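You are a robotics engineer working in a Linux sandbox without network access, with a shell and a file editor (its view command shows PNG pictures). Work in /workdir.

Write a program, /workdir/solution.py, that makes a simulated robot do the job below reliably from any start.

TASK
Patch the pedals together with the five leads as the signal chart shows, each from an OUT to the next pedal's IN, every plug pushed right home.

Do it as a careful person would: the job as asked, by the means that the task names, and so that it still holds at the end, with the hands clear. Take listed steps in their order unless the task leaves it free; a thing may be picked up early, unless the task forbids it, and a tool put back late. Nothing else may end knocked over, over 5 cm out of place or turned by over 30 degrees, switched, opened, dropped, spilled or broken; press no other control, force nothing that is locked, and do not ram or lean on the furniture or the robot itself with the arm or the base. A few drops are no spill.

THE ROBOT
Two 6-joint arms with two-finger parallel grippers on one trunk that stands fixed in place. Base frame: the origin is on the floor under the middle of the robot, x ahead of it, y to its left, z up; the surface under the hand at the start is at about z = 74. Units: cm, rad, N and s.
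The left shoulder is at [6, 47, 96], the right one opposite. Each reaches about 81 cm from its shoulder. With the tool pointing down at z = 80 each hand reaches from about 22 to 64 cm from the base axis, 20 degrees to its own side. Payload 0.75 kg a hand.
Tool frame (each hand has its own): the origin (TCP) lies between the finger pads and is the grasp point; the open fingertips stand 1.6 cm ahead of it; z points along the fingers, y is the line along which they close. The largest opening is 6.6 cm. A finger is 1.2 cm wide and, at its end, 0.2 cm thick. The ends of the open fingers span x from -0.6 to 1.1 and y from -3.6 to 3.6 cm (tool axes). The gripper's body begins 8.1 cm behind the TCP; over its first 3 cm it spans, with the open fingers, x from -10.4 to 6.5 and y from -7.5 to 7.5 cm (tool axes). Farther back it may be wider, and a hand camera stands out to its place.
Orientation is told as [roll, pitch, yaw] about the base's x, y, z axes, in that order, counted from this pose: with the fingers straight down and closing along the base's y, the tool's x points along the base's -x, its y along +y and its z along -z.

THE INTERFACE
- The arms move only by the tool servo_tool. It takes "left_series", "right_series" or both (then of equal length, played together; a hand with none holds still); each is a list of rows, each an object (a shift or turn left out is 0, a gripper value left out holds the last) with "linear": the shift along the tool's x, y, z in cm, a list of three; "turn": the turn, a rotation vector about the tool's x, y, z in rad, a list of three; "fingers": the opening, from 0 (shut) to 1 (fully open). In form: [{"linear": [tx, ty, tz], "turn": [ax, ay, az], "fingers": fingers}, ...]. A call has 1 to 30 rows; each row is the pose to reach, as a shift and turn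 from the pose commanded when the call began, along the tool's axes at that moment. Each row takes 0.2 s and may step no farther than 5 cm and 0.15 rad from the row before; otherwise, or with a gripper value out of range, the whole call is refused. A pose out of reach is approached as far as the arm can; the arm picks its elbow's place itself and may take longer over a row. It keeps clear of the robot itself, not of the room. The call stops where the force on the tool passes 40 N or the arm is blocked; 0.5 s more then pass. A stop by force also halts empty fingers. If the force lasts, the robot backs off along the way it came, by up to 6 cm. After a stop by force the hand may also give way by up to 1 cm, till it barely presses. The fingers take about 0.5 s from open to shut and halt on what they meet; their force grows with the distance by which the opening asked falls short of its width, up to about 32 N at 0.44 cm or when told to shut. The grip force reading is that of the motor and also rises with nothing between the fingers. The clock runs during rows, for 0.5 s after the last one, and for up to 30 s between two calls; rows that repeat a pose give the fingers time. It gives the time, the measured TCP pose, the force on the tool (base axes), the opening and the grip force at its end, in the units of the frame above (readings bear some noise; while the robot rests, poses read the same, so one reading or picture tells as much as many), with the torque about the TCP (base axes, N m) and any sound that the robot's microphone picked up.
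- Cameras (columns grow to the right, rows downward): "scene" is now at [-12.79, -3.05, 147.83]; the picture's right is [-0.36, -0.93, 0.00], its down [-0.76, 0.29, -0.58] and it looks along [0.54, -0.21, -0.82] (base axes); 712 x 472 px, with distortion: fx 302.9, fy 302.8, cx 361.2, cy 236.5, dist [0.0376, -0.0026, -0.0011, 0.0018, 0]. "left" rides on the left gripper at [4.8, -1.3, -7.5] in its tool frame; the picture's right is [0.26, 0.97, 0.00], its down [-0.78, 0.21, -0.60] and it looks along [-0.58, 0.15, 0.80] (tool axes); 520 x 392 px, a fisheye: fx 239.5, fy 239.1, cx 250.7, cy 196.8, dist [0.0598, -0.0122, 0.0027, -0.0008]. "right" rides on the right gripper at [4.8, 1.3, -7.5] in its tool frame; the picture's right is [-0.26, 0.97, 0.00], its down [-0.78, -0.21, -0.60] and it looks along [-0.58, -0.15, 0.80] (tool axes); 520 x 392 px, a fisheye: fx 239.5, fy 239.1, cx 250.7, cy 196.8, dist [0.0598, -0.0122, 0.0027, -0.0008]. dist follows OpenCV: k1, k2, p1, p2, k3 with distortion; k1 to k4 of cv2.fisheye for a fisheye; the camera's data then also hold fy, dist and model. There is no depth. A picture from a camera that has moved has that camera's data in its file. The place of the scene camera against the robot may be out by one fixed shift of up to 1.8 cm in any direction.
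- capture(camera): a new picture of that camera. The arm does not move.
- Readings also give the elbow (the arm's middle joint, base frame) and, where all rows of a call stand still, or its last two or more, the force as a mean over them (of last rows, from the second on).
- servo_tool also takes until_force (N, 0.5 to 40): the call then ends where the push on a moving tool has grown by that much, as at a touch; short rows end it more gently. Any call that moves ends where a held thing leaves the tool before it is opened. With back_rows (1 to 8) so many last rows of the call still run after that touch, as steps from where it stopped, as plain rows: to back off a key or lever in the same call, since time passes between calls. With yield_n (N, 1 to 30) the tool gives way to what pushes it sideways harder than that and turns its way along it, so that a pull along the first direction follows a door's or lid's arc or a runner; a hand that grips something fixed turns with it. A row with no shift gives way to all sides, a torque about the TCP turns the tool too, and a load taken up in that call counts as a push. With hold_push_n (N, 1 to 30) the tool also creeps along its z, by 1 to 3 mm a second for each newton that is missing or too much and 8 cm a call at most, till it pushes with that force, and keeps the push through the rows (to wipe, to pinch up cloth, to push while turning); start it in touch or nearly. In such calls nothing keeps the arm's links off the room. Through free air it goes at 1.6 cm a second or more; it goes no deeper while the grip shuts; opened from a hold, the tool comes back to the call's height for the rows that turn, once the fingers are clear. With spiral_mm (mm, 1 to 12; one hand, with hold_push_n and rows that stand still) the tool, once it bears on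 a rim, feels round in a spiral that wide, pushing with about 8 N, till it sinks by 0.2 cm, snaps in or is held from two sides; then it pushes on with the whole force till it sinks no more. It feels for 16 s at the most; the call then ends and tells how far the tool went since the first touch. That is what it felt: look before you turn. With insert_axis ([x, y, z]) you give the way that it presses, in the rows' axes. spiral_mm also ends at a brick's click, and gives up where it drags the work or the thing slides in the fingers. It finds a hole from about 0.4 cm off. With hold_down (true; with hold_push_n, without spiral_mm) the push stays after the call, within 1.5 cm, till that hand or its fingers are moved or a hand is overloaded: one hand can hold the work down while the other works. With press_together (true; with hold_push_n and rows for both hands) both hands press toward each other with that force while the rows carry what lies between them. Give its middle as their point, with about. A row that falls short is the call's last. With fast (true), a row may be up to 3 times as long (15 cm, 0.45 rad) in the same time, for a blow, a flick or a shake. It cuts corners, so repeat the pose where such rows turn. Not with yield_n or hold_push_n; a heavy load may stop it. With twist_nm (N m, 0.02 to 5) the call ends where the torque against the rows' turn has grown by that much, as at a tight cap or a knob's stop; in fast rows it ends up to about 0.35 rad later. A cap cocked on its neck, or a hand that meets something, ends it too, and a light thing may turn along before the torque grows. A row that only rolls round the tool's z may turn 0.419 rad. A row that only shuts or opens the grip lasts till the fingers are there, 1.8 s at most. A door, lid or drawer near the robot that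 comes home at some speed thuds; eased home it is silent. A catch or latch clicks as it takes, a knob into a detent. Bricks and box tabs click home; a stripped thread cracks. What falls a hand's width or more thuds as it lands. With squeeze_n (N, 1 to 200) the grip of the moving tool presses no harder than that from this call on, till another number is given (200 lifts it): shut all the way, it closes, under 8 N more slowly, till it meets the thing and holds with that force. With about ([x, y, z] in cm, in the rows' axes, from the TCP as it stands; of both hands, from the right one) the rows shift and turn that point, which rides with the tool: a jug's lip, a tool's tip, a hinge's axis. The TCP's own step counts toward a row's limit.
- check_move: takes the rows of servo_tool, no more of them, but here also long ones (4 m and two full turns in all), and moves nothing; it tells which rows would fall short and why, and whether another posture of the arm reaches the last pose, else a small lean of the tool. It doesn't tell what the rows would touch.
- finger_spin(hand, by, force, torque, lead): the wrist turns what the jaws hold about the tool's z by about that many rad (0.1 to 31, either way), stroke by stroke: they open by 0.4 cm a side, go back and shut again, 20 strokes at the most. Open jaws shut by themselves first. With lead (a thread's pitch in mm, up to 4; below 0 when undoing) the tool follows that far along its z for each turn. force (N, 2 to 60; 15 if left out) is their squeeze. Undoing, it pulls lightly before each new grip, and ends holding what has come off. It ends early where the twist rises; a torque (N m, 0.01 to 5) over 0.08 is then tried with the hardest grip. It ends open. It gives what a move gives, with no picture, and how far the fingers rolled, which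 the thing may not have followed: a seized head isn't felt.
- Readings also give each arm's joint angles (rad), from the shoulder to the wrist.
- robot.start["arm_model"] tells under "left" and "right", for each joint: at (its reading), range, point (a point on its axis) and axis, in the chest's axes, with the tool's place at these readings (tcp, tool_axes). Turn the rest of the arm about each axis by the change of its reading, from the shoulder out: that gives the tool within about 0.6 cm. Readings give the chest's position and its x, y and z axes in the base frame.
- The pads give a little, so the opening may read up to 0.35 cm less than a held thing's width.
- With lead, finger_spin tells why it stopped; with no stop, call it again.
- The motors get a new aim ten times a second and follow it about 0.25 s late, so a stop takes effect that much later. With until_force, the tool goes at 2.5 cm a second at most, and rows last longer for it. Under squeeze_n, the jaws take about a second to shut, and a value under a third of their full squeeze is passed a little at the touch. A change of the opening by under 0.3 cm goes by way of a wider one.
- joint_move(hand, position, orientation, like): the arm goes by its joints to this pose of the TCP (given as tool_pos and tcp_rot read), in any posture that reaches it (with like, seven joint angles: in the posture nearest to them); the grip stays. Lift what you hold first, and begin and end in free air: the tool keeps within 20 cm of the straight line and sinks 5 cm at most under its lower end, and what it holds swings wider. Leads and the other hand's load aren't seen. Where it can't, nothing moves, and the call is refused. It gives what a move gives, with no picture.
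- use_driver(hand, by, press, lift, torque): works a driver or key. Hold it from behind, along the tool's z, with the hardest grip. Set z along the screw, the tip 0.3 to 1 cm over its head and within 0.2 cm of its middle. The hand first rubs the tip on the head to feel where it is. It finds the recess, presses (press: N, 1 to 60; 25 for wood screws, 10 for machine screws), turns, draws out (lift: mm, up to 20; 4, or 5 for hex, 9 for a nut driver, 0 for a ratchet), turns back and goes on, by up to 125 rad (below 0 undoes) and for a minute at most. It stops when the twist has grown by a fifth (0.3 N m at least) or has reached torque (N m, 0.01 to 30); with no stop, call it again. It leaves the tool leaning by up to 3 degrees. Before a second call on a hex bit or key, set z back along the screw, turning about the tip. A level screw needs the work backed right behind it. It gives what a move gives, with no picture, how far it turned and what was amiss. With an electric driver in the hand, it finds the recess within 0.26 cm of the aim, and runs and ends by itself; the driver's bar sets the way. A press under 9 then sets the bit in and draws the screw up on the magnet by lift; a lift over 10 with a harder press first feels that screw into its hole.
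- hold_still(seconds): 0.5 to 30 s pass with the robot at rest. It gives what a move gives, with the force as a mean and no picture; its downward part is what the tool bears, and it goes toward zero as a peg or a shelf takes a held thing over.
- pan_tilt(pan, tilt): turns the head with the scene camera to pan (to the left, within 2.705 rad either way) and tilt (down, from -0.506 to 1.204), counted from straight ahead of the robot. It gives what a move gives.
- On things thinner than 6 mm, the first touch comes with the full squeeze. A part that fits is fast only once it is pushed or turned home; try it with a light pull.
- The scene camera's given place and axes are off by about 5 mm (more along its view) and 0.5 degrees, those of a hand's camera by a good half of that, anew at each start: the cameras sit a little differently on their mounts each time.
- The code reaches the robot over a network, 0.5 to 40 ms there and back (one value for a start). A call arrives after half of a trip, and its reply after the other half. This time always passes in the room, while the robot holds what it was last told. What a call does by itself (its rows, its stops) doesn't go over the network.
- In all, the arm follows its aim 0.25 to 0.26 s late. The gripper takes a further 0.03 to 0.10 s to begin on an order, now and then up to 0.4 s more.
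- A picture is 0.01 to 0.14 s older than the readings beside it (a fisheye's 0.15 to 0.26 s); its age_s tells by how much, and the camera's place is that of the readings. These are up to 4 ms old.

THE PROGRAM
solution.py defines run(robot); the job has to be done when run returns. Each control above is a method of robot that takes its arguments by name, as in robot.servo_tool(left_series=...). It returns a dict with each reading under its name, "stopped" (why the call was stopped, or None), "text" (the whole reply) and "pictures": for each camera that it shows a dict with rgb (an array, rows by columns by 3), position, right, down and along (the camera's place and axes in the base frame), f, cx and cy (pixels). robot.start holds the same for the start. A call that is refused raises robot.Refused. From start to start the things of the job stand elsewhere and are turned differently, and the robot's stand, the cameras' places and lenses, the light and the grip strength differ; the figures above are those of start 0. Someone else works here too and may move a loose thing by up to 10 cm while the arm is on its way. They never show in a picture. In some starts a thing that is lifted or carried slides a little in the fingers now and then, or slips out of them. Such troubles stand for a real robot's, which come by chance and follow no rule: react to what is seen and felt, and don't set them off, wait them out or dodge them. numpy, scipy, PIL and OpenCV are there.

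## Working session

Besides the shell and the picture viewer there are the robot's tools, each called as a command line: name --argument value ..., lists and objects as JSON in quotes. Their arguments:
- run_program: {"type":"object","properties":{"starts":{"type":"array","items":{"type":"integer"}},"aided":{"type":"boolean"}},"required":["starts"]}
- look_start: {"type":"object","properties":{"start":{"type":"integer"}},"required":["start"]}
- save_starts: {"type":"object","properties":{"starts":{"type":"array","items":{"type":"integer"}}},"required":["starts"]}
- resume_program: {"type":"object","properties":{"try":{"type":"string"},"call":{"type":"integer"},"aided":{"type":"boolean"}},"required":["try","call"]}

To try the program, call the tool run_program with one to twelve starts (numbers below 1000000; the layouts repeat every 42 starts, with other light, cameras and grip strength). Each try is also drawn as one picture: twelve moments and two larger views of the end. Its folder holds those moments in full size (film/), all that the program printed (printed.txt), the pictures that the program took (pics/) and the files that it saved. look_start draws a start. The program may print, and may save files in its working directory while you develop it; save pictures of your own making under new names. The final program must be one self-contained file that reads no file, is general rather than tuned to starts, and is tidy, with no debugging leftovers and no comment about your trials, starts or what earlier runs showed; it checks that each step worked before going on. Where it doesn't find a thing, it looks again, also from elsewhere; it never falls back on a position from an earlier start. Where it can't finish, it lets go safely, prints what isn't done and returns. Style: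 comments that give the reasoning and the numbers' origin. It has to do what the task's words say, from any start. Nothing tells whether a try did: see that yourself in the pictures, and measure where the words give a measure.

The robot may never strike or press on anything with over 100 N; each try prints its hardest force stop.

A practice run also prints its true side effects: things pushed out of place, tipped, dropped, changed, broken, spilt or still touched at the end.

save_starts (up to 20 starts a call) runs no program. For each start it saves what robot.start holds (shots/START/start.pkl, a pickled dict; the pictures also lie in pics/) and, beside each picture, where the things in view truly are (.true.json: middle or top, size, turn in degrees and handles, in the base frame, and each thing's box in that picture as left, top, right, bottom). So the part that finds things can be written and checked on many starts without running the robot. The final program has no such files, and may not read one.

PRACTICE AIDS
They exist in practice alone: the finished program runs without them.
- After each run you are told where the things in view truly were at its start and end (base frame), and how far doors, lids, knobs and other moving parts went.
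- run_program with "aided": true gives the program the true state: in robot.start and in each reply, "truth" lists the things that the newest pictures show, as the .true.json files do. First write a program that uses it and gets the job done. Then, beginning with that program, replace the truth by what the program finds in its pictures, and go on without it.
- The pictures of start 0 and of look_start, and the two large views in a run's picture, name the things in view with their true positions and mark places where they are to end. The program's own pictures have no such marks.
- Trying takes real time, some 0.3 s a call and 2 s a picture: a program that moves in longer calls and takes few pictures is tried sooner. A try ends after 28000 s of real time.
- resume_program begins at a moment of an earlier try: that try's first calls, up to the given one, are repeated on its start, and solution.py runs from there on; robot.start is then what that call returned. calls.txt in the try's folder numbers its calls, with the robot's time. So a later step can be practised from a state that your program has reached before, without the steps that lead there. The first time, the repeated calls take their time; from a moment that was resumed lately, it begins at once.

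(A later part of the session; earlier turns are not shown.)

run_program --starts '[444,445,446,447,448,449,450,451,452,453,454,455]'

```text
start 444: the program ran to its end; ended at 708 s after 503 calls; force stops 0; side effects: none; picture: runs/038_start444/film.png
truly, at the start (base frame, cm): red patch lead middle [22.0, 32.2, 74.3]; red plug middle [33.4, 28.2, 74.6], turned -122.0 degrees; red plug middle [30.7, 23.7, 74.6], turned -122.0 degrees; yellow patch lead middle [19.8, 6.6, 74.3]; yellow plug middle [30.9, 11.2, 74.6], turned -80.0 degrees; yellow plug middle [31.8, 6.1, 74.6], turned -80.0 degrees; blue patch lead middle [22.6, -3.4, 74.3]; blue plug middle [34.2, 0.1, 74.6], turned -86.0 degrees; blue plug middle [34.6, -5.1, 74.6], turned -86.0 degrees; white patch lead middle [22.9, -18.0, 74.3]; white plug middle [34.7, -15.5, 74.6], turned -90.0 degrees; white plug middle [34.7, -20.7, 74.6], turned -90.0 degrees; green patch lead middle [25.7, -31.1, 74.3]; green plug middle [37.1, -27.2, 74.6], turned -83.0 degrees; green plug middle [37.7, -32.4, 74.6], turned -83.0 degrees; pedalboard middle [50.7, -1.5, 78.5], turned -88.0 degrees
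truly, at the end (base frame, cm): red patch lead middle [32.7, 11.6, 77.0]; red plug middle [43.5, 19.5, 78.6], turned -87.0 degrees; red plug middle [44.0, 4.7, 78.6], turned -88.0 degrees; yellow patch lead middle [32.7, 7.0, 77.0]; yellow plug middle [43.7, 13.9, 78.6], turned -88.0 degrees; yellow plug middle [44.2, 1.1, 78.6], turned -88.0 degrees; blue patch lead middle [32.9, 2.6, 77.3]; blue plug middle [43.8, 10.3, 78.6], turned -88.0 degrees; blue plug middle [44.4, -4.5, 78.6], turned -88.0 degrees; white patch lead middle [33.8, -15.9, 77.1]; white plug middle [44.5, -8.1, 78.6], turned -88.0 degrees; white plug middle [45.1, -22.9, 78.6], turned -88.0 degrees; green patch lead middle [33.7, -20.5, 77.2]; green plug middle [44.7, -13.7, 78.6], turned -88.0 degrees; green plug middle [45.2, -26.5, 78.6], turned -88.0 degrees; scrap tray middle [31.5, 80.3, 75.5], turned -90.0 degrees
All five leads are patched, and every plug was seen right home.

start 445: the program ran to its end; ended at 82 s after 100 calls; force stops 0; side effects: none; picture: runs/038_start445/film.png
truly, at the start (base frame, cm): red patch lead middle [21.2, 9.9, 74.4]; red plug middle [32.9, 13.5, 74.6], turned -86.0 degrees; red plug middle [33.1, 8.1, 74.7], turned -85.0 degrees; yellow patch lead middle [30.4, 7.2, 74.3]; yellow plug middle [42.1, 10.1, 74.6], turned -89.0 degrees; yellow plug middle [42.2, 4.9, 74.6], turned -89.0 degrees; blue patch lead middle [28.4, -10.8, 74.5]; blue plug middle [37.9, -3.2, 74.6], turned -62.0 degrees; blue plug middle [40.1, -7.7, 74.7], turned -63.0 degrees; white patch lead middle [28.7, -14.4, 74.5]; white plug middle [41.4, -15.3, 74.6], turned -105.0 degrees; white plug middle [38.6, -20.4, 74.6], turned -104.0 degrees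; green patch lead middle [21.2, -34.1, 74.3]; green plug middle [32.3, -29.4, 74.6], turned -79.0 degrees; green plug middle [33.3, -34.5, 74.6], turned -79.0 degrees; pedalboard middle [54.7, -1.9, 78.5], turned -88.0 degrees
truly, at the end (base frame, cm): red patch lead middle [21.2, 9.9, 74.4]; red plug middle [32.9, 13.5, 74.6], turned -86.0 degrees; red plug middle [33.1, 8.1, 74.7], turned -85.0 degrees; yellow patch lead middle [30.4, 7.2, 74.3]; yellow plug middle [42.1, 10.1, 74.6], turned -89.0 degrees; yellow plug middle [42.2, 4.9, 74.6], turned -89.0 degrees; blue patch lead middle [28.4, -10.8, 74.5]; blue plug middle [37.9, -3.2, 74.6], turned -62.0 degrees; blue plug middle [40.1, -7.7, 74.7], turned -63.0 degrees; white patch lead middle [28.7, -14.4, 74.5]; white plug middle [41.4, -15.3, 74.6], turned -105.0 degrees; white plug middle [38.6, -20.4, 74.6], turned -104.0 degrees; green patch lead middle [21.2, -34.1, 74.3]; green plug middle [32.3, -29.4, 74.6], turned -79.0 degrees; green plug middle [33.3, -34.5, 74.6], turned -79.0 degrees; scrap tray middle [36.5, 75.3, 75.5], turned -90.0 degrees
Not done: the pedals and their chart could not be made out. Jacks without their plug: all.

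start 446: the program ran to its end; ended at 697 s after 495 calls; force stops 0; side effects: none; picture: runs/038_start446/film.png
truly, at the start (base frame, cm): red patch lead middle [18.2, 25.4, 74.3]; red plug middle [29.7, 29.1, 74.6], turned -84.0 degrees; red plug middle [30.2, 24.0, 74.6], turned -84.0 degrees; yellow patch lead middle [22.0, 9.3, 74.3]; yellow plug middle [32.2, 15.7, 74.6], turned -70.0 degrees; yellow plug middle [34.0, 10.8, 74.6], turned -70.0 degrees; blue patch lead middle [23.0, -2.7, 74.3]; blue plug middle [35.0, -1.6, 74.6], turned -97.0 degrees; blue plug middle [34.4, -6.8, 74.6], turned -97.0 degrees; white patch lead middle [23.9, -17.2, 74.3]; white plug middle [35.9, -16.3, 74.6], turned -98.0 degrees; white plug middle [35.2, -21.5, 74.6], turned -98.0 degrees; green patch lead middle [25.5, -32.8, 74.3]; green plug middle [37.4, -30.8, 74.6], turned -92.0 degrees; green plug middle [37.2, -36.0, 74.6], turned -92.0 degrees; pedalboard middle [50.0, 0.4, 78.5], turned -92.0 degrees
truly, at the end (base frame, cm): red patch lead middle [32.8, 14.6, 77.5]; red plug middle [44.2, 21.8, 78.6], turned -92.0 degrees; red plug middle [43.7, 7.0, 78.6], turned -92.0 degrees; yellow patch lead middle [32.6, 10.2, 77.0]; yellow plug middle [44.0, 16.2, 78.6], turned -92.0 degrees; yellow plug middle [43.6, 3.4, 78.6], turned -92.0 degrees; blue patch lead middle [32.5, 5.7, 77.2]; blue plug middle [43.9, 12.6, 78.6], turned -92.0 degrees; blue plug middle [43.4, -2.2, 78.6], turned -92.0 degrees; white patch lead middle [32.0, -12.8, 77.1]; white plug middle [43.3, -5.8, 78.6], turned -92.0 degrees; white plug middle [42.8, -20.6, 78.6], turned -92.0 degrees; green patch lead middle [31.5, -17.4, 77.2]; green plug middle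 [43.0, -11.4, 78.6], turned -92.0 degrees; green plug middle [42.6, -24.2, 78.6], turned -92.0 degrees; scrap tray middle [31.5, 80.3, 75.5], turned -90.0 degrees
All five leads are patched, and every plug was seen right home.

start 447: the program ran to its end; ended at 692 s after 486 calls; force stops 2, the hardest at 40 N; side effects: none; picture: runs/038_start447/film.png
truly, at the start (base frame, cm): red patch lead middle [35.3, 44.4, 74.3]; red plug middle [47.3, 45.9, 74.6], turned -96.0 degrees; red plug middle [46.8, 40.7, 74.6], turned -96.0 degrees; yellow patch lead middle [29.7, 21.5, 74.3]; yellow plug middle [41.2, 25.0, 74.6], turned -86.0 degrees; yellow plug middle [41.6, 19.8, 74.6], turned -86.0 degrees; blue patch lead middle [30.1, 11.4, 74.3]; blue plug middle [42.3, 11.5, 74.6], turned -102.0 degrees; blue plug middle [41.2, 6.4, 74.6], turned -102.0 degrees; white patch lead middle [24.5, 0.3, 74.3]; white plug middle [36.5, 0.5, 74.6], turned -101.0 degrees; white plug middle [35.5, -4.6, 74.6], turned -101.0 degrees; green patch lead middle [28.7, -23.2, 74.3]; green plug middle [38.5, -16.2, 74.6], turned -67.0 degrees; green plug middle [40.6, -21.0, 74.6], turned -67.0 degrees; pedalboard middle [55.3, 7.0, 78.5], turned -87.0 degrees
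truly, at the end (base frame, cm): red patch lead middle [37.0, 19.8, 77.1]; red plug middle [47.7, 27.8, 78.6], turned -87.0 degrees; red plug middle [48.5, 13.0, 78.6], turned -87.0 degrees; yellow patch lead middle [37.1, 15.2, 77.0]; yellow plug middle [48.0, 22.2, 78.6], turned -87.0 degrees; yellow plug middle [48.7, 9.4, 78.6], turned -87.0 degrees; blue patch lead middle [37.7, 10.3, 76.6]; blue plug middle [48.2, 18.6, 78.6], turned -87.0 degrees; blue plug middle [49.0, 3.8, 78.6], turned -87.0 degrees; white patch lead middle [38.4, -7.8, 77.3]; white plug middle [49.1, 0.2, 78.6], turned -87.0 degrees; white plug middle [49.9, -14.5, 78.6], turned -88.0 degrees; green patch lead middle [38.5, -12.2, 77.0]; green plug middle [49.4, -5.4, 78.6], turned -87.0 degrees; green plug middle [50.1, -18.1, 78.6], turned -87.0 degrees; valve holder middle [41.5, -75.4, 75.3], turned -90.0 degrees
All five leads are patched, and every plug was seen right home.

start 448: the program ran to its end; ended at 724 s after 496 calls; force stops 0; side effects: none; picture: runs/038_start448/film.png
truly, at the start (base frame, cm): red patch lead middle [34.0, 30.0, 74.3]; red plug middle [45.6, 26.4, 74.6], turned -120.0 degrees; red plug middle [43.0, 21.9, 74.6], turned -120.0 degrees; yellow patch lead middle [32.2, 10.6, 74.3]; yellow plug middle [43.8, 13.8, 74.6], turned -87.0 degrees; yellow plug middle [44.1, 8.6, 74.6], turned -87.0 degrees; blue patch lead middle [32.4, -0.3, 74.3]; blue plug middle [44.5, 0.5, 74.6], turned -99.0 degrees; blue plug middle [43.7, -4.7, 74.6], turned -99.0 degrees; white patch lead middle [30.8, -16.3, 74.3]; white plug middle [40.9, -10.0, 74.6], turned -70.0 degrees; white plug middle [42.9, -14.8, 74.6], turned -71.0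 degrees; green patch lead middle [28.2, -21.9, 74.5]; green plug middle [40.0, -24.2, 74.6], turned -113.0 degrees; green plug middle [37.9, -29.0, 74.6], turned -114.0 degrees; pedalboard middle [59.1, -0.8, 78.5], turned -90.0 degrees
truly, at the end (base frame, cm): red patch lead middle [41.4, 12.8, 77.4]; red plug middle [52.5, 20.4, 78.6], turned -89.0 degrees; red plug middle [52.6, 5.6, 78.6], turned -90.0 degrees; yellow patch lead middle [41.4, 8.3, 76.9]; yellow plug middle [52.6, 14.8, 78.6], turned -90.0 degrees; yellow plug middle [52.6, 2.0, 78.6], turned -90.0 degrees; blue patch lead middle [41.5, 3.8, 77.2]; blue plug middle [52.6, 11.2, 78.6], turned -89.0 degrees; blue plug middle [52.7, -3.6, 78.6], turned -90.0 degrees; white patch lead middle [41.7, -14.7, 76.8]; white plug middle [52.7, -7.2, 78.6], turned -90.0 degrees; white plug middle [52.6, -22.0, 78.6], turned -90.0 degrees; green patch lead middle [41.6, -19.2, 76.6]; green plug middle [52.7, -12.8, 78.6], turned -89.0 degrees; green plug middle [52.7, -25.6, 78.6], turned -90.0 degrees; scrap tray middle [41.5, 80.3, 75.5], turned -90.0 degrees
All five leads are patched, and every plug was seen right home.

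start 449: the program ran to its end; ended at 697 s after 488 calls; force stops 9, the hardest at 40 N; side effects: none; picture: runs/038_start449/film.png
truly, at the start (base frame, cm): red patch lead middle [33.3, 27.4, 74.3]; red plug middle [41.3, 36.5, 74.6], turned -54.0 degrees; red plug middle [44.4, 32.3, 74.6], turned -54.0 degrees; yellow patch lead middle [35.5, 18.1, 74.3]; yellow plug middle [45.7, 24.6, 74.6], turned -70.0 degrees; yellow plug middle [47.5, 19.7, 74.6], turned -70.0 degrees; blue patch lead middle [31.0, 3.1, 74.3]; blue plug middle [43.0, 4.7, 74.6], turned -94.0 degrees; blue plug middle [42.6, -0.4, 74.6], turned -94.0 degrees; white patch lead middle [32.6, -7.8, 74.3]; white plug middle [44.6, -7.5, 74.6], turned -100.0 degrees; white plug middle [43.7, -12.6, 74.6], turned -100.0 degrees; green patch lead middle [33.7, -19.2, 74.3]; green plug middle [45.8, -19.1, 74.6], turned -102.0 degrees; green plug middle [44.7, -24.2, 74.6], turned -102.0 degrees; pedalboard middle [60.1, 4.5, 78.5], turned -93.0 degrees
truly, at the end (base frame, cm): red patch lead middle [43.1, 19.0, 77.4]; red plug middle [54.6, 26.0, 78.6], turned -92.0 degrees; red plug middle [53.9, 11.2, 78.6], turned -93.0 degrees; yellow patch lead middle [42.8, 14.5, 77.0]; yellow plug middle [54.3, 20.4, 78.6], turned -92.0 degrees; yellow plug middle [53.7, 7.6, 78.6], turned -93.0 degrees; blue patch lead middle [42.7, 10.0, 77.3]; blue plug middle [54.2, 16.8, 78.6], turned -92.0 degrees; blue plug middle [53.5, 2.0, 78.6], turned -93.0 degrees; white patch lead middle [41.9, -8.5, 77.1]; white plug middle [53.3, -1.6, 78.6], turned -92.0 degrees; white plug middle [52.6, -16.3, 78.6], turned -93.0 degrees; green patch lead middle [41.5, -12.9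, 77.1]; green plug middle [53.1, -7.2, 78.6], turned -92.0 degrees; green plug middle [52.4, -19.9, 78.6], turned -93.0 degrees
All five leads are patched, and every plug was seen right home.

start 450: the program ran to its end; ended at 699 s after 497 calls; force stops 0; side effects: none; picture: runs/038_start450/film.png
truly, at the start (base frame, cm): red patch lead middle [20.5, 31.3, 74.3]; red plug middle [32.6, 31.6, 74.6], turned -101.0 degrees; red plug middle [31.6, 26.5, 74.6], turned -101.0 degrees; yellow patch lead middle [19.9, 8.9, 74.5]; yellow plug middle [31.0, 13.5, 74.6], turned -78.0 degrees; yellow plug middle [31.7, 9.9, 74.6], turned -73.0 degrees; blue patch lead middle [22.1, 3.0, 74.3]; blue plug middle [34.2, 3.7, 74.6], turned -95.0 degrees; blue plug middle [33.4, -1.0, 74.6], turned -100.0 degrees; white patch lead middle [23.1, -11.8, 74.3]; white plug middle [33.9, -6.4, 74.6], turned -76.0 degrees; white plug middle [35.2, -11.5, 74.6], turned -76.0 degrees; green patch lead middle [20.0, -29.6, 74.3]; green plug middle [31.7, -26.6, 74.6], turned -87.0 degrees; green plug middle [31.9, -31.8, 74.6], turned -87.0 degrees; pedalboard middle [49.7, -2.0, 78.5], turned -87.0 degrees
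truly, at the end (base frame, cm): red patch lead middle [31.4, 10.7, 77.2]; red plug middle [42.1, 18.8, 78.6], turned -86.0 degrees; red plug middle [42.9, 4.0, 78.6], turned -87.0 degrees; yellow patch lead middle [31.5, 6.2, 77.1]; yellow plug middle [42.4, 13.2, 78.6], turned -87.0 degrees; yellow plug middle [43.1, 0.4, 78.6], turned -87.0 degrees; blue patch lead middle [32.0, 1.6, 76.8]; blue plug middle [42.6, 9.6, 78.6], turned -87.0 degrees; blue plug middle [43.4, -5.2, 78.6], turned -87.0 degrees; white patch lead middle [32.9, -16.8, 77.2]; white plug middle [43.6, -8.8, 78.6], turned -87.0 degrees; white plug middle [44.4, -23.5, 78.6], turned -87.0 degrees; green patch lead middle [33.0, -21.3, 77.0]; green plug middle [43.9, -14.4, 78.6], turned -87.0 degrees; green plug middle [44.6, -27.1, 78.6], turned -87.0 degrees; scrap tray middle [31.5, 80.3, 75.5], turned -90.0 degrees
All five leads are patched, and every plug was seen right home.

start 451: the program ran to its end; ended at 751 s after 501 calls; force stops 0; side effects: none; picture: runs/038_start451/film.png
truly, at the start (base frame, cm): red patch lead middle [35.8, 49.8, 74.3]; red plug middle [47.8, 47.9, 74.6], turned -111.0 degrees; red plug middle [45.9, 43.1, 74.6], turned -111.0 degrees; yellow patch lead middle [32.7, 16.8, 74.3]; yellow plug middle [40.5, 25.9, 74.6], turned -53.0 degrees; yellow plug middle [43.6, 21.8, 74.6], turned -53.0 degrees; blue patch lead middle [31.7, 9.8, 74.7]; blue plug middle [43.3, 13.6, 74.6], turned -90.0 degrees; blue plug middle [43.3, 8.4, 74.6], turned -90.0 degrees; white patch lead middle [25.0, 1.4, 74.3]; white plug middle [34.8, 8.3, 74.6], turned -67.0 degrees; white plug middle [36.9, 3.6, 74.6], turned -67.0 degrees;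 green patch lead middle [29.2, -9.8, 74.3]; green plug middle [40.5, -14.0, 74.6], turned -123.0 degrees; green plug middle [37.7, -18.4, 74.6], turned -122.0 degrees; pedalboard middle [56.2, 11.1, 78.5], turned -91.0 degrees
truly, at the end (base frame, cm): red patch lead middle [38.8, 25.0, 76.8]; red plug middle [50.0, 32.3, 78.6], turned -90.0 degrees; red plug middle [49.8, 17.6, 78.6], turned -91.0 degrees; yellow patch lead middle [38.7, 20.6, 76.6]; yellow plug middle [49.8, 26.8, 78.6], turned -90.0 degrees; yellow plug middle [49.7, 14.0, 78.6], turned -91.0 degrees; blue patch lead middle [38.6, -2.9, 76.4]; blue plug middle [49.6, 4.8, 78.6], turned -90.0 degrees; blue plug middle [49.4, -10.0, 78.6], turned -91.0 degrees; white patch lead middle [38.7, 16.0, 77.2]; white plug middle [49.8, 23.2, 78.6], turned -90.0 degrees; white plug middle [49.7, 8.4, 78.6], turned -91.0 degrees; green patch lead middle [38.2, -6.9, 77.1]; green plug middle [49.5, -0.8, 78.6], turned -90.0 degrees; green plug middle [49.4, -13.6, 78.6], turned -91.0 degrees; valve holder middle [41.5, -70.4, 75.3], turned -90.0 degrees
All five leads are patched, and every plug was seen right home.

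start 452: the program ran to its end; ended at 689 s after 487 calls; force stops 1, the hardest at 40 N; side effects: none; picture: runs/038_start452/film.png
truly, at the start (base frame, cm): red patch lead middle [30.8, 28.1, 74.3]; red plug middle [42.1, 32.3, 74.6], turned -82.0 degrees; red plug middle [42.9, 27.2, 74.6], turned -84.0 degrees; yellow patch lead middle [25.8, 22.7, 74.5]; yellow plug middle [37.5, 19.5, 74.6], turned -116.0 degrees; yellow plug middle [35.3, 15.4, 74.6], turned -117.0 degrees; blue patch lead middle [28.1, 2.6, 74.3]; blue plug middle [39.9, 5.2, 74.6], turned -90.0 degrees; blue plug middle [39.9, 0.0, 74.6], turned -90.0 degrees; white patch lead middle [26.7, -7.7, 74.3]; white plug middle [38.7, -9.0, 74.6], turned -109.0 degrees; white plug middle [37.0, -14.0, 74.6], turned -109.0 degrees; green patch lead middle [27.4, -20.9, 74.3]; green plug middle [39.1, -18.0, 74.6], turned -88.0 degrees; green plug middle [39.2, -23.2, 74.6], turned -88.0 degrees; pedalboard middle [55.2, 4.7, 78.5], turned -92.0 degrees
truly, at the end (base frame, cm): red patch lead middle [38.0, 18.9, 77.0]; red plug middle [49.3, 26.1, 78.6], turned -91.0 degrees; red plug middle [48.9, 11.3, 78.6], turned -92.0 degrees; yellow patch lead middle [37.8, 14.3, 76.9]; yellow plug middle [49.2, 20.5, 78.6], turned -91.0 degrees; yellow plug middle [48.8, 7.7, 78.6], turned -92.0 degrees; blue patch lead middle [37.7, 9.8, 77.4]; blue plug middle [49.1, 16.9, 78.6], turned -91.0 degrees; blue plug middle [48.7, 2.1, 78.6], turned -92.0 degrees; white patch lead middle [37.3, -8.5, 77.1]; white plug middle [48.6, -1.5, 78.6], turned -91.0 degrees; white plug middle [48.2, -16.3, 78.6], turned -92.0 degrees; green patch lead middle [37.0, -13.1, 77.2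]; green plug middle [48.4, -7.1, 78.6], turned -91.0 degrees; green plug middle [48.1, -19.9, 78.6], turned -92.0 degrees
All five leads are patched, and every plug was seen right home.

start 453: the program ran to its end; ended at 827 s after 552 calls; force stops 0; side effects: none; picture: runs/038_start453/film.png
truly, at the start (base frame, cm): red patch lead middle [22.2, 14.3, 74.5]; red plug middle [31.7, 21.9, 74.6], turned -64.0 degrees; red plug middle [34.1, 17.1, 74.6], turned -63.0 degrees; yellow patch lead middle [19.3, 11.4, 74.4]; yellow plug middle [31.3, 9.7, 74.6], turned -110.0 degrees; yellow plug middle [29.4, 4.8, 74.6], turned -109.0 degrees; blue patch lead middle [24.9, -4.0, 74.3]; blue plug middle [36.3, 0.0, 74.6], turned -83.0 degrees; blue plug middle [37.0, -5.2, 74.6], turned -83.0 degrees; white patch lead middle [24.8, -11.6, 74.3]; white plug middle [36.8, -9.9, 74.6], turned -94.0 degrees; white plug middle [36.4, -15.1, 74.6], turned -94.0 degrees; green patch lead middle [24.4, -36.6, 74.3]; green plug middle [33.3, -28.4, 74.6], turned -60.0 degrees; green plug middle [36.0, -32.9, 74.6], turned -59.0 degrees; pedalboard middle [49.0, -4.7, 78.5], turned -90.0 degrees
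truly, at the end (base frame, cm): red patch lead middle [31.4, 0.0, 77.2]; red plug middle [42.4, 7.2, 78.6], turned -89.0 degrees; red plug middle [42.6, -7.6, 78.6], turned -90.0 degrees; yellow patch lead middle [31.3, 8.6, 77.2]; yellow plug middle [42.3, 16.4, 78.6], turned -89.0 degrees; yellow plug middle [42.5, 1.6, 78.6], turned -90.0 degrees; blue patch lead middle [31.2, 4.3, 76.9]; blue plug middle [42.4, 10.8, 78.6], turned -89.0 degrees; blue plug middle [42.5, -2.0, 78.6], turned -90.0 degrees; white patch lead middle [31.6, -18.8, 77.0]; white plug middle [42.6, -11.2, 78.6], turned -89.0 degrees; white plug middle [42.7, -26.0, 78.6], turned -90.0 degrees; green patch lead middle [31.4, -23.3, 77.2]; green plug middle [42.6, -16.8, 78.6], turned -89.0 degrees; green plug middle [42.8, -29.6, 78.6], turned -90.0 degrees; scrap tray middle [31.5, 75.3, 75.5], turned -90.0 degrees
All five leads are patched, and every plug was seen right home.

start 454: the program ran to its end; ended at 724 s after 515 calls; force stops 2, the hardest at 40 N; side effects: none; picture: runs/038_start454/film.png
truly, at the start (base frame, cm): red patch lead middle [27.7, 31.2, 74.3]; red plug middle [39.8, 30.3, 74.6], turned -107.0 degrees; red plug middle [38.3, 25.3, 74.6], turned -107.0 degrees; yellow patch lead middle [23.3, 13.9, 74.3]; yellow plug middle [35.1, 16.2, 74.6], turned -91.0 degrees; yellow plug middle [35.0, 11.0, 74.6], turned -91.0 degrees; blue patch lead middle [31.4, 4.3, 74.3]; blue plug middle [43.5, 5.5, 74.6], turned -97.0 degrees; blue plug middle [42.8, 0.4, 74.6], turned -97.0 degrees; white patch lead middle [28.4, -9.6, 74.3]; white plug middle [39.1, -4.0, 74.6], turned -75.0 degrees; white plug middle [40.4, -9.1, 74.6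], turned -75.0 degrees; green patch lead middle [31.7, -26.9, 74.3]; green plug middle [42.1, -21.0, 74.6], turned -73.0 degrees; green plug middle [43.7, -26.0, 74.6], turned -73.0 degrees; pedalboard middle [56.5, 6.4, 78.5], turned -91.0 degrees
truly, at the end (base frame, cm): red patch lead middle [39.3, 20.4, 77.0]; red plug middle [50.5, 27.7, 78.6], turned -91.0 degrees; red plug middle [50.2, 12.9, 78.6], turned -92.0 degrees; yellow patch lead middle [39.0, 16.0, 76.9]; yellow plug middle [50.4, 22.1, 78.6], turned -91.0 degrees; yellow plug middle [50.1, 9.3, 78.6], turned -92.0 degrees; blue patch lead middle [39.0, 11.4, 77.4]; blue plug middle [50.3, 18.5, 78.6], turned -91.0 degrees; blue plug middle [50.0, 3.7, 78.6], turned -92.0 degrees; white patch lead middle [38.7, -6.9, 77.1]; white plug middle [49.9, 0.1, 78.6], turned -91.0 degrees; white plug middle [49.7, -14.7, 78.6], turned -91.0 degrees; green patch lead middle [38.5, -11.5, 77.0]; green plug middle [49.8, -5.5, 78.6], turned -91.0 degrees; green plug middle [49.6, -18.3, 78.6], turned -91.0 degrees; valve holder middle [41.5, -80.4, 75.3], turned -90.0 degrees
All five leads are patched, and every plug was seen right home.

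start 455: the program ran to its end; ended at 684 s after 494 calls; force stops 4, the hardest at 40 N; side effects: none; picture: runs/038_start455/film.png
truly, at the start (base frame, cm): red patch lead middle [27.6, 30.0, 74.3]; red plug middle [39.7, 30.5, 74.6], turned -100.0 degrees; red plug middle [38.8, 25.4, 74.6], turned -100.0 degrees; yellow patch lead middle [34.1, 11.6, 74.3]; yellow plug middle [44.7, 17.5, 74.6], turned -73.0 degrees; yellow plug middle [46.1, 12.5, 74.6], turned -73.0 degrees; blue patch lead middle [32.9, -1.3, 74.3]; blue plug middle [42.9, 5.6, 74.6], turned -68.0 degrees; blue plug middle [44.9, 0.7, 74.6], turned -68.0 degrees; white patch lead middle [35.2, -9.9, 74.3]; white plug middle [47.1, -8.0, 74.6], turned -93.0 degrees; white plug middle [46.9, -13.2, 74.6], turned -93.0 degrees; green patch lead middle [35.9, -30.0, 74.3]; green plug middle [45.0, -22.2, 74.6], turned -61.0 degrees; green plug middle [47.5, -26.7, 74.6], turned -61.0 degrees; pedalboard middle [59.5, 3.6, 78.5], turned -89.0 degrees
truly, at the end (base frame, cm): red patch lead middle [41.7, 17.0, 77.2]; red plug middle [52.7, 24.7, 78.6], turned -88.0 degrees; red plug middle [52.9, 9.9, 78.6], turned -89.0 degrees; yellow patch lead middle [41.7, 12.7, 76.7]; yellow plug middle [52.8, 19.1, 78.6], turned -89.0 degrees; yellow plug middle [53.0, 6.3, 78.6], turned -89.0 degrees; blue patch lead middle [41.8, 8.0, 77.1]; blue plug middle [52.8, 15.5, 78.6], turned -89.0 degrees; blue plug middle [53.1, 0.7, 78.6], turned -90.0 degrees; white patch lead middle [42.2, -10.5, 77.1]; white plug middle [53.1, -2.9, 78.6], turned -89.0 degrees; white plug middle [53.4, -17.7, 78.6], turned -90.0 degrees; green patch lead middle [42.0, -15.0, 77.2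]; green plug middle [53.2, -8.5, 78.6], turned -89.0 degrees; green plug middle [53.4, -21.3, 78.6], turned -89.0 degrees
All five leads are patched, and every plug was seen right home.
```

```bash
cd /workdir && ls runs/038_start445 runs/038_start445/pics && cat runs/038_start445/printed.txt && cut -c1-160 runs/038_start445/calls.txt | head -110
```

```text
runs/038_start445:
calls.txt
film
film.png
pics
printed.txt
solution.py

runs/038_start445/pics:
000_left.json
000_left.png
000_right.json
000_right.png
000_scene.json
000_scene.png
005_scene.json
005_scene.png
007_scene.json
007_scene.png
009_scene.json
009_scene.png
011_scene.json
011_scene.png
013_scene.json
013_scene.png
015_scene.json
015_scene.png
017_scene.json
017_scene.png
019_scene.json
019_scene.png
021_scene.json
021_scene.png
023_scene.json
023_scene.png
025_scene.json
025_scene.png
027_scene.json
027_scene.png
029_scene.json
029_scene.png
031_scene.json
031_scene.png
033_scene.json
033_scene.png
035_scene.json
035_scene.png
037_scene.json
037_scene.png
039_scene.json
039_scene.png
041_scene.json
041_scene.png
043_scene.json
043_scene.png
045_scene.json
045_scene.png
047_scene.json
047_scene.png
049_scene.json
049_scene.png
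051_scene.json
051_scene.png
053_scene.json
053_scene.png
055_scene.json
055_scene.png
057_scene.json
057_scene.png
059_scene.json
059_scene.png
061_scene.json
061_scene.png
063_scene.json
063_scene.png
065_scene.json
065_scene.png
067_scene.json
067_scene.png
069_scene.json
069_scene.png
071_scene.json
071_scene.png
073_scene.json
073_scene.png
075_scene.json
075_scene.png
077_scene.json
077_scene.png
079_scene.json
079_scene.png
081_scene.json
081_scene.png
083_scene.json
083_scene.png
085_scene.json
085_scene.png
087_scene.json
087_scene.png
089_scene.json
089_scene.png
091_scene.json
091_scene.png
093_scene.json
093_scene.png
095_scene.json
095_scene.png
097_scene.json
097_scene.png
099_scene.json
099_scene.png
Not done: the pedals and their chart could not be made out. Jacks without their plug: all.
1 3.6 s servo_tool
2 6.7 s servo_tool
3 8.0 s pan_tilt
4 8.0 s capture
5 9.4 s pan_tilt
6 9.4 s capture
7 10.9 s pan_tilt
8 10.9 s capture
9 12.5 s pan_tilt
10 12.5 s capture
11 14.0 s pan_tilt
12 14.0 s capture
13 15.5 s pan_tilt
14 15.5 s capture
15 17.1 s pan_tilt
16 17.1 s capture
17 18.6 s pan_tilt
18 18.6 s capture
19 20.1 s pan_tilt
20 20.1 s capture
21 21.6 s pan_tilt
22 21.6 s capture
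23 23.1 s pan_tilt
24 23.1 s capture
25 24.7 s pan_tilt
26 24.7 s capture
27 26.2 s pan_tilt
28 26.2 s capture
29 27.7 s pan_tilt
30 27.7 s capture
31 29.2 s pan_tilt
32 29.2 s capture
33 30.8 s pan_tilt
34 30.8 s capture
35 32.3 s pan_tilt
36 32.3 s capture
37 33.7 s pan_tilt
38 33.8 s capture
39 35.3 s pan_tilt
40 35.3 s capture
41 36.9 s pan_tilt
42 36.9 s capture
43 38.3 s pan_tilt
44 38.4 s capture
45 39.8 s pan_tilt
46 39.8 s capture
47 41.4 s pan_tilt
48 41.4 s capture
49 43.0 s pan_tilt
50 43.0 s capture
51 44.4 s pan_tilt
52 44.4 s capture
53 45.9 s pan_tilt
54 45.9 s capture
55 47.4 s pan_tilt
56 47.4 s capture
57 49.0 s pan_tilt
58 49.0 s capture
59 50.4 s pan_tilt
60 50.4 s capture
61 51.9 s pan_tilt
62 51.9 s capture
63 53.4 s pan_tilt
64 53.4 s capture
65 54.9 s pan_tilt
66 54.9 s capture
67 56.4 s pan_tilt
68 56.4 s capture
69 57.8 s pan_tilt
70 57.9 s capture
71 59.4 s pan_tilt
72 59.4 s capture
73 60.9 s pan_tilt
74 60.9 s capture
75 62.4 s pan_tilt
76 62.4 s capture
77 63.9 s pan_tilt
78 63.9 s capture
79 65.4 s pan_tilt
80 65.4 s capture
81 67.0 s pan_tilt
82 67.0 s capture
83 68.5 s pan_tilt
84 68.5 s capture
85 69.9 s pan_tilt
86 69.9 s capture
87 71.4 s pan_tilt
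88 71.4 s capture
89 73.0 s pan_tilt
90 73.0 s capture
91 74.4 s pan_tilt
92 74.5 s capture
93 75.9 s pan_tilt
94 75.9 s capture
95 77.4 s pan_tilt
96 77.5 s capture
97 79.0 s pan_tilt
98 79.0 s capture
99 80.8 s servo_tool
100 82.3 s servo_tool
```

View /workdir/runs/038_start445/film.png

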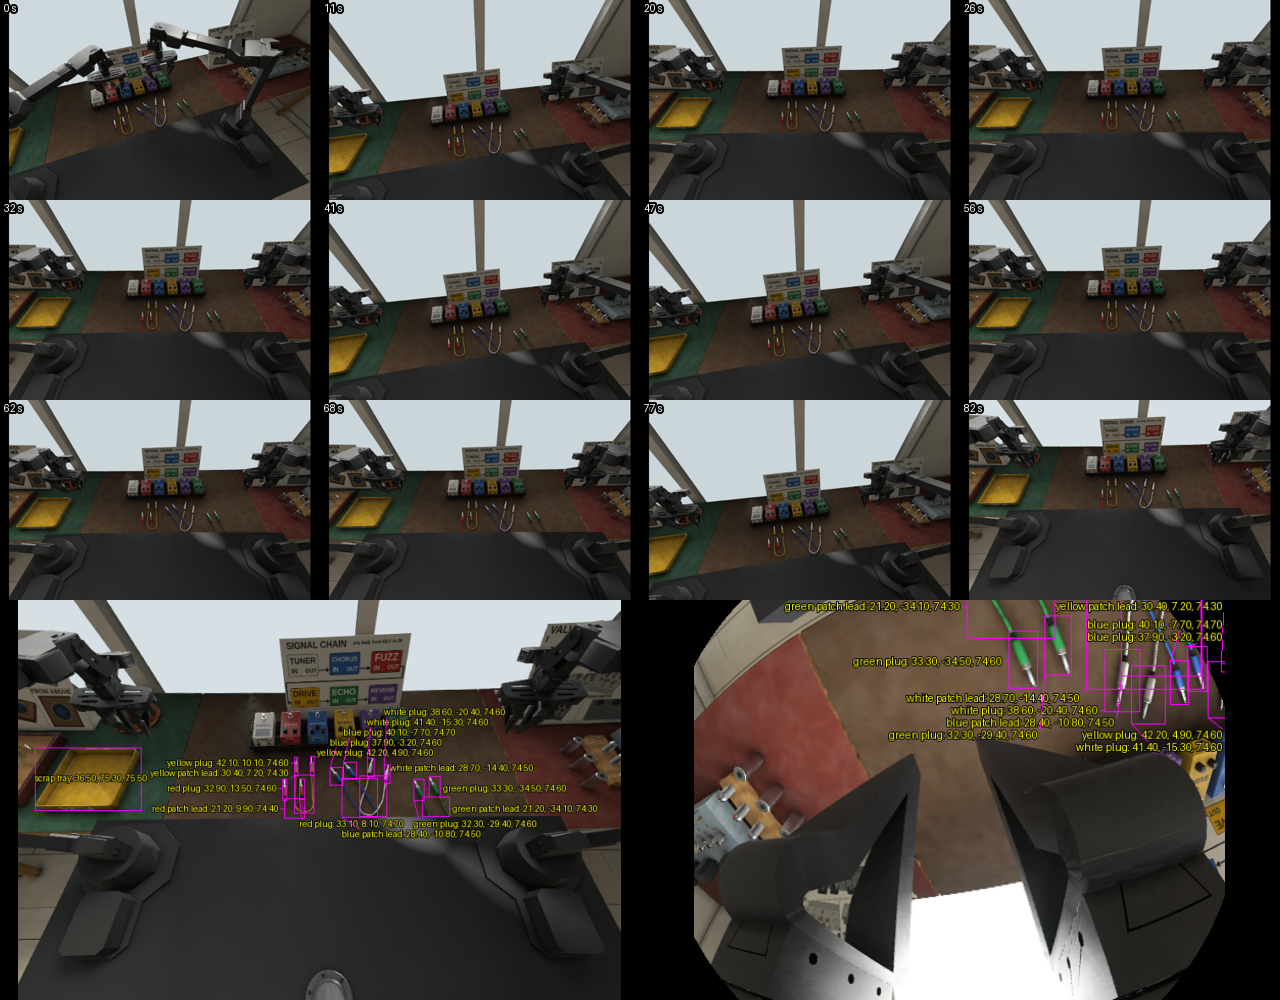

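```bash
cd /workdir && wc -l src/* && cat dev/build.sh dev/final.sh && cat src/a_head.py
```

```text
   81 src/a_head.py
  568 src/b_vision.py
  257 src/c_arm.py
  132 src/d_plan.py
  757 src/e_job.py
 1795 total
cd /workdir; cat src/*.py $1 dev/harness.py > solution.py; python3 -c "import ast;ast.parse(open(\"solution.py\").read())"
cd /workdir && cat src/*.py | grep -v '#D$' > ${1:-solution.py}
"""Patch six pedals together with five leads, in the order that the signal chart shows.

The head camera reads the chart and finds the board and the plugs. Each arm is then calibrated on the
jacks, since its true pose is some degrees off its readings. Plug by plug: grip the barrel where it
lies (the table sets it level), line it up with the jack in the hand's camera, push till it snaps home,
let go and check it. Units are cm, rad and N; names that end in _deg are degrees. A pose with four numbers
is (x, y, z, heading). The sizes and paints of things are as measured in the cameras' pictures.
"""
import contextlib
import copy
import functools
import itertools

import cv2
import numpy as np
from scipy.optimize import least_squares, linear_sum_assignment
from scipy.spatial.transform import Rotation

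UP = np.array([0., 0., 1.])
TABLE_Z, FULL_OPENING = 74., 6.6  # given with the robot

# The plug, along its axis from its middle: 7 long, of which 3 go into the jack.
PLUG_RADIUS = .65
TIP = 3.5
HOME_DEPTH = 3.
GRIP = -1.5  # on the barrel, with the fingers clear of the pedal when the plug is home
CABLE, SHAFT = -5.6, 2.  # where else it can be taken up: just behind its rubber boot, and amid its shaft
LEAD_LENGTH = 37.  # from the middle of one plug to that of the other

# The board: six pedals in a row, with IN on the left and OUT on the right of the face toward the robot.
PEDAL_PITCH = 9.2
JACK_SIDE = 1.8  # from the middle of the face
JACK_HEIGHT = 4.6  # above the table
PEDAL_TOP, KNOB_TOP = 3.1, 4.5  # above the jacks
BOARD_DEPTH, BOARD_LENGTH = 11.8, 57.
CHART_DEPTH = 23.  # behind the jacks

# Paints in middling light. Only their ratios count, so that exposure and colour cast drop out.
WOOD, METAL, RUBBER = (77, 61, 47), (205, 200, 190), (36, 34, 32)
LEADS = {'red': (160, 58, 50), 'yellow': (180, 147, 50), 'blue': (55, 84, 138),
         'white': (190, 185, 170), 'green': (54, 114, 68)}
PEDALS = {'TUNER': (125, 120, 102), 'FUZZ': (122, 34, 26), 'CHORUS': (31, 59, 94),
          'DRIVE': (132, 95, 12), 'REVERB': (66, 44, 80), 'ECHO': (34, 72, 40)}
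RING, HOLE = (88, 79, 69), (26, 24, 20)


class Trouble(Exception):
    """A step did not work; the text tells what was seen or felt."""


# ---------------------------------------------------------------- geometry

def turned(vector):
    return cv2.Rodrigues(np.asarray(vector, float))[0]


def turn_of(matrix):
    return Rotation.from_matrix(matrix).as_rotvec()


def ahead(heading):
    """The level unit vector at this heading (or one for each of several headings)."""
    return np.stack([np.cos(heading), np.sin(heading), 0 * np.asarray(heading)], -1)


def leftward(heading):
    return ahead(np.asarray(heading) + np.pi / 2)


def wrapped(angle):
    return (angle + np.pi) % (2 * np.pi) - np.pi


def span(low, high, step):
    """Evenly spaced values from low to high, about one step apart."""
    return np.linspace(low, high, int(round(abs(high - low) / step)) + 1)


def grid(*axes):
    return np.array(list(itertools.product(*axes)), float)
```

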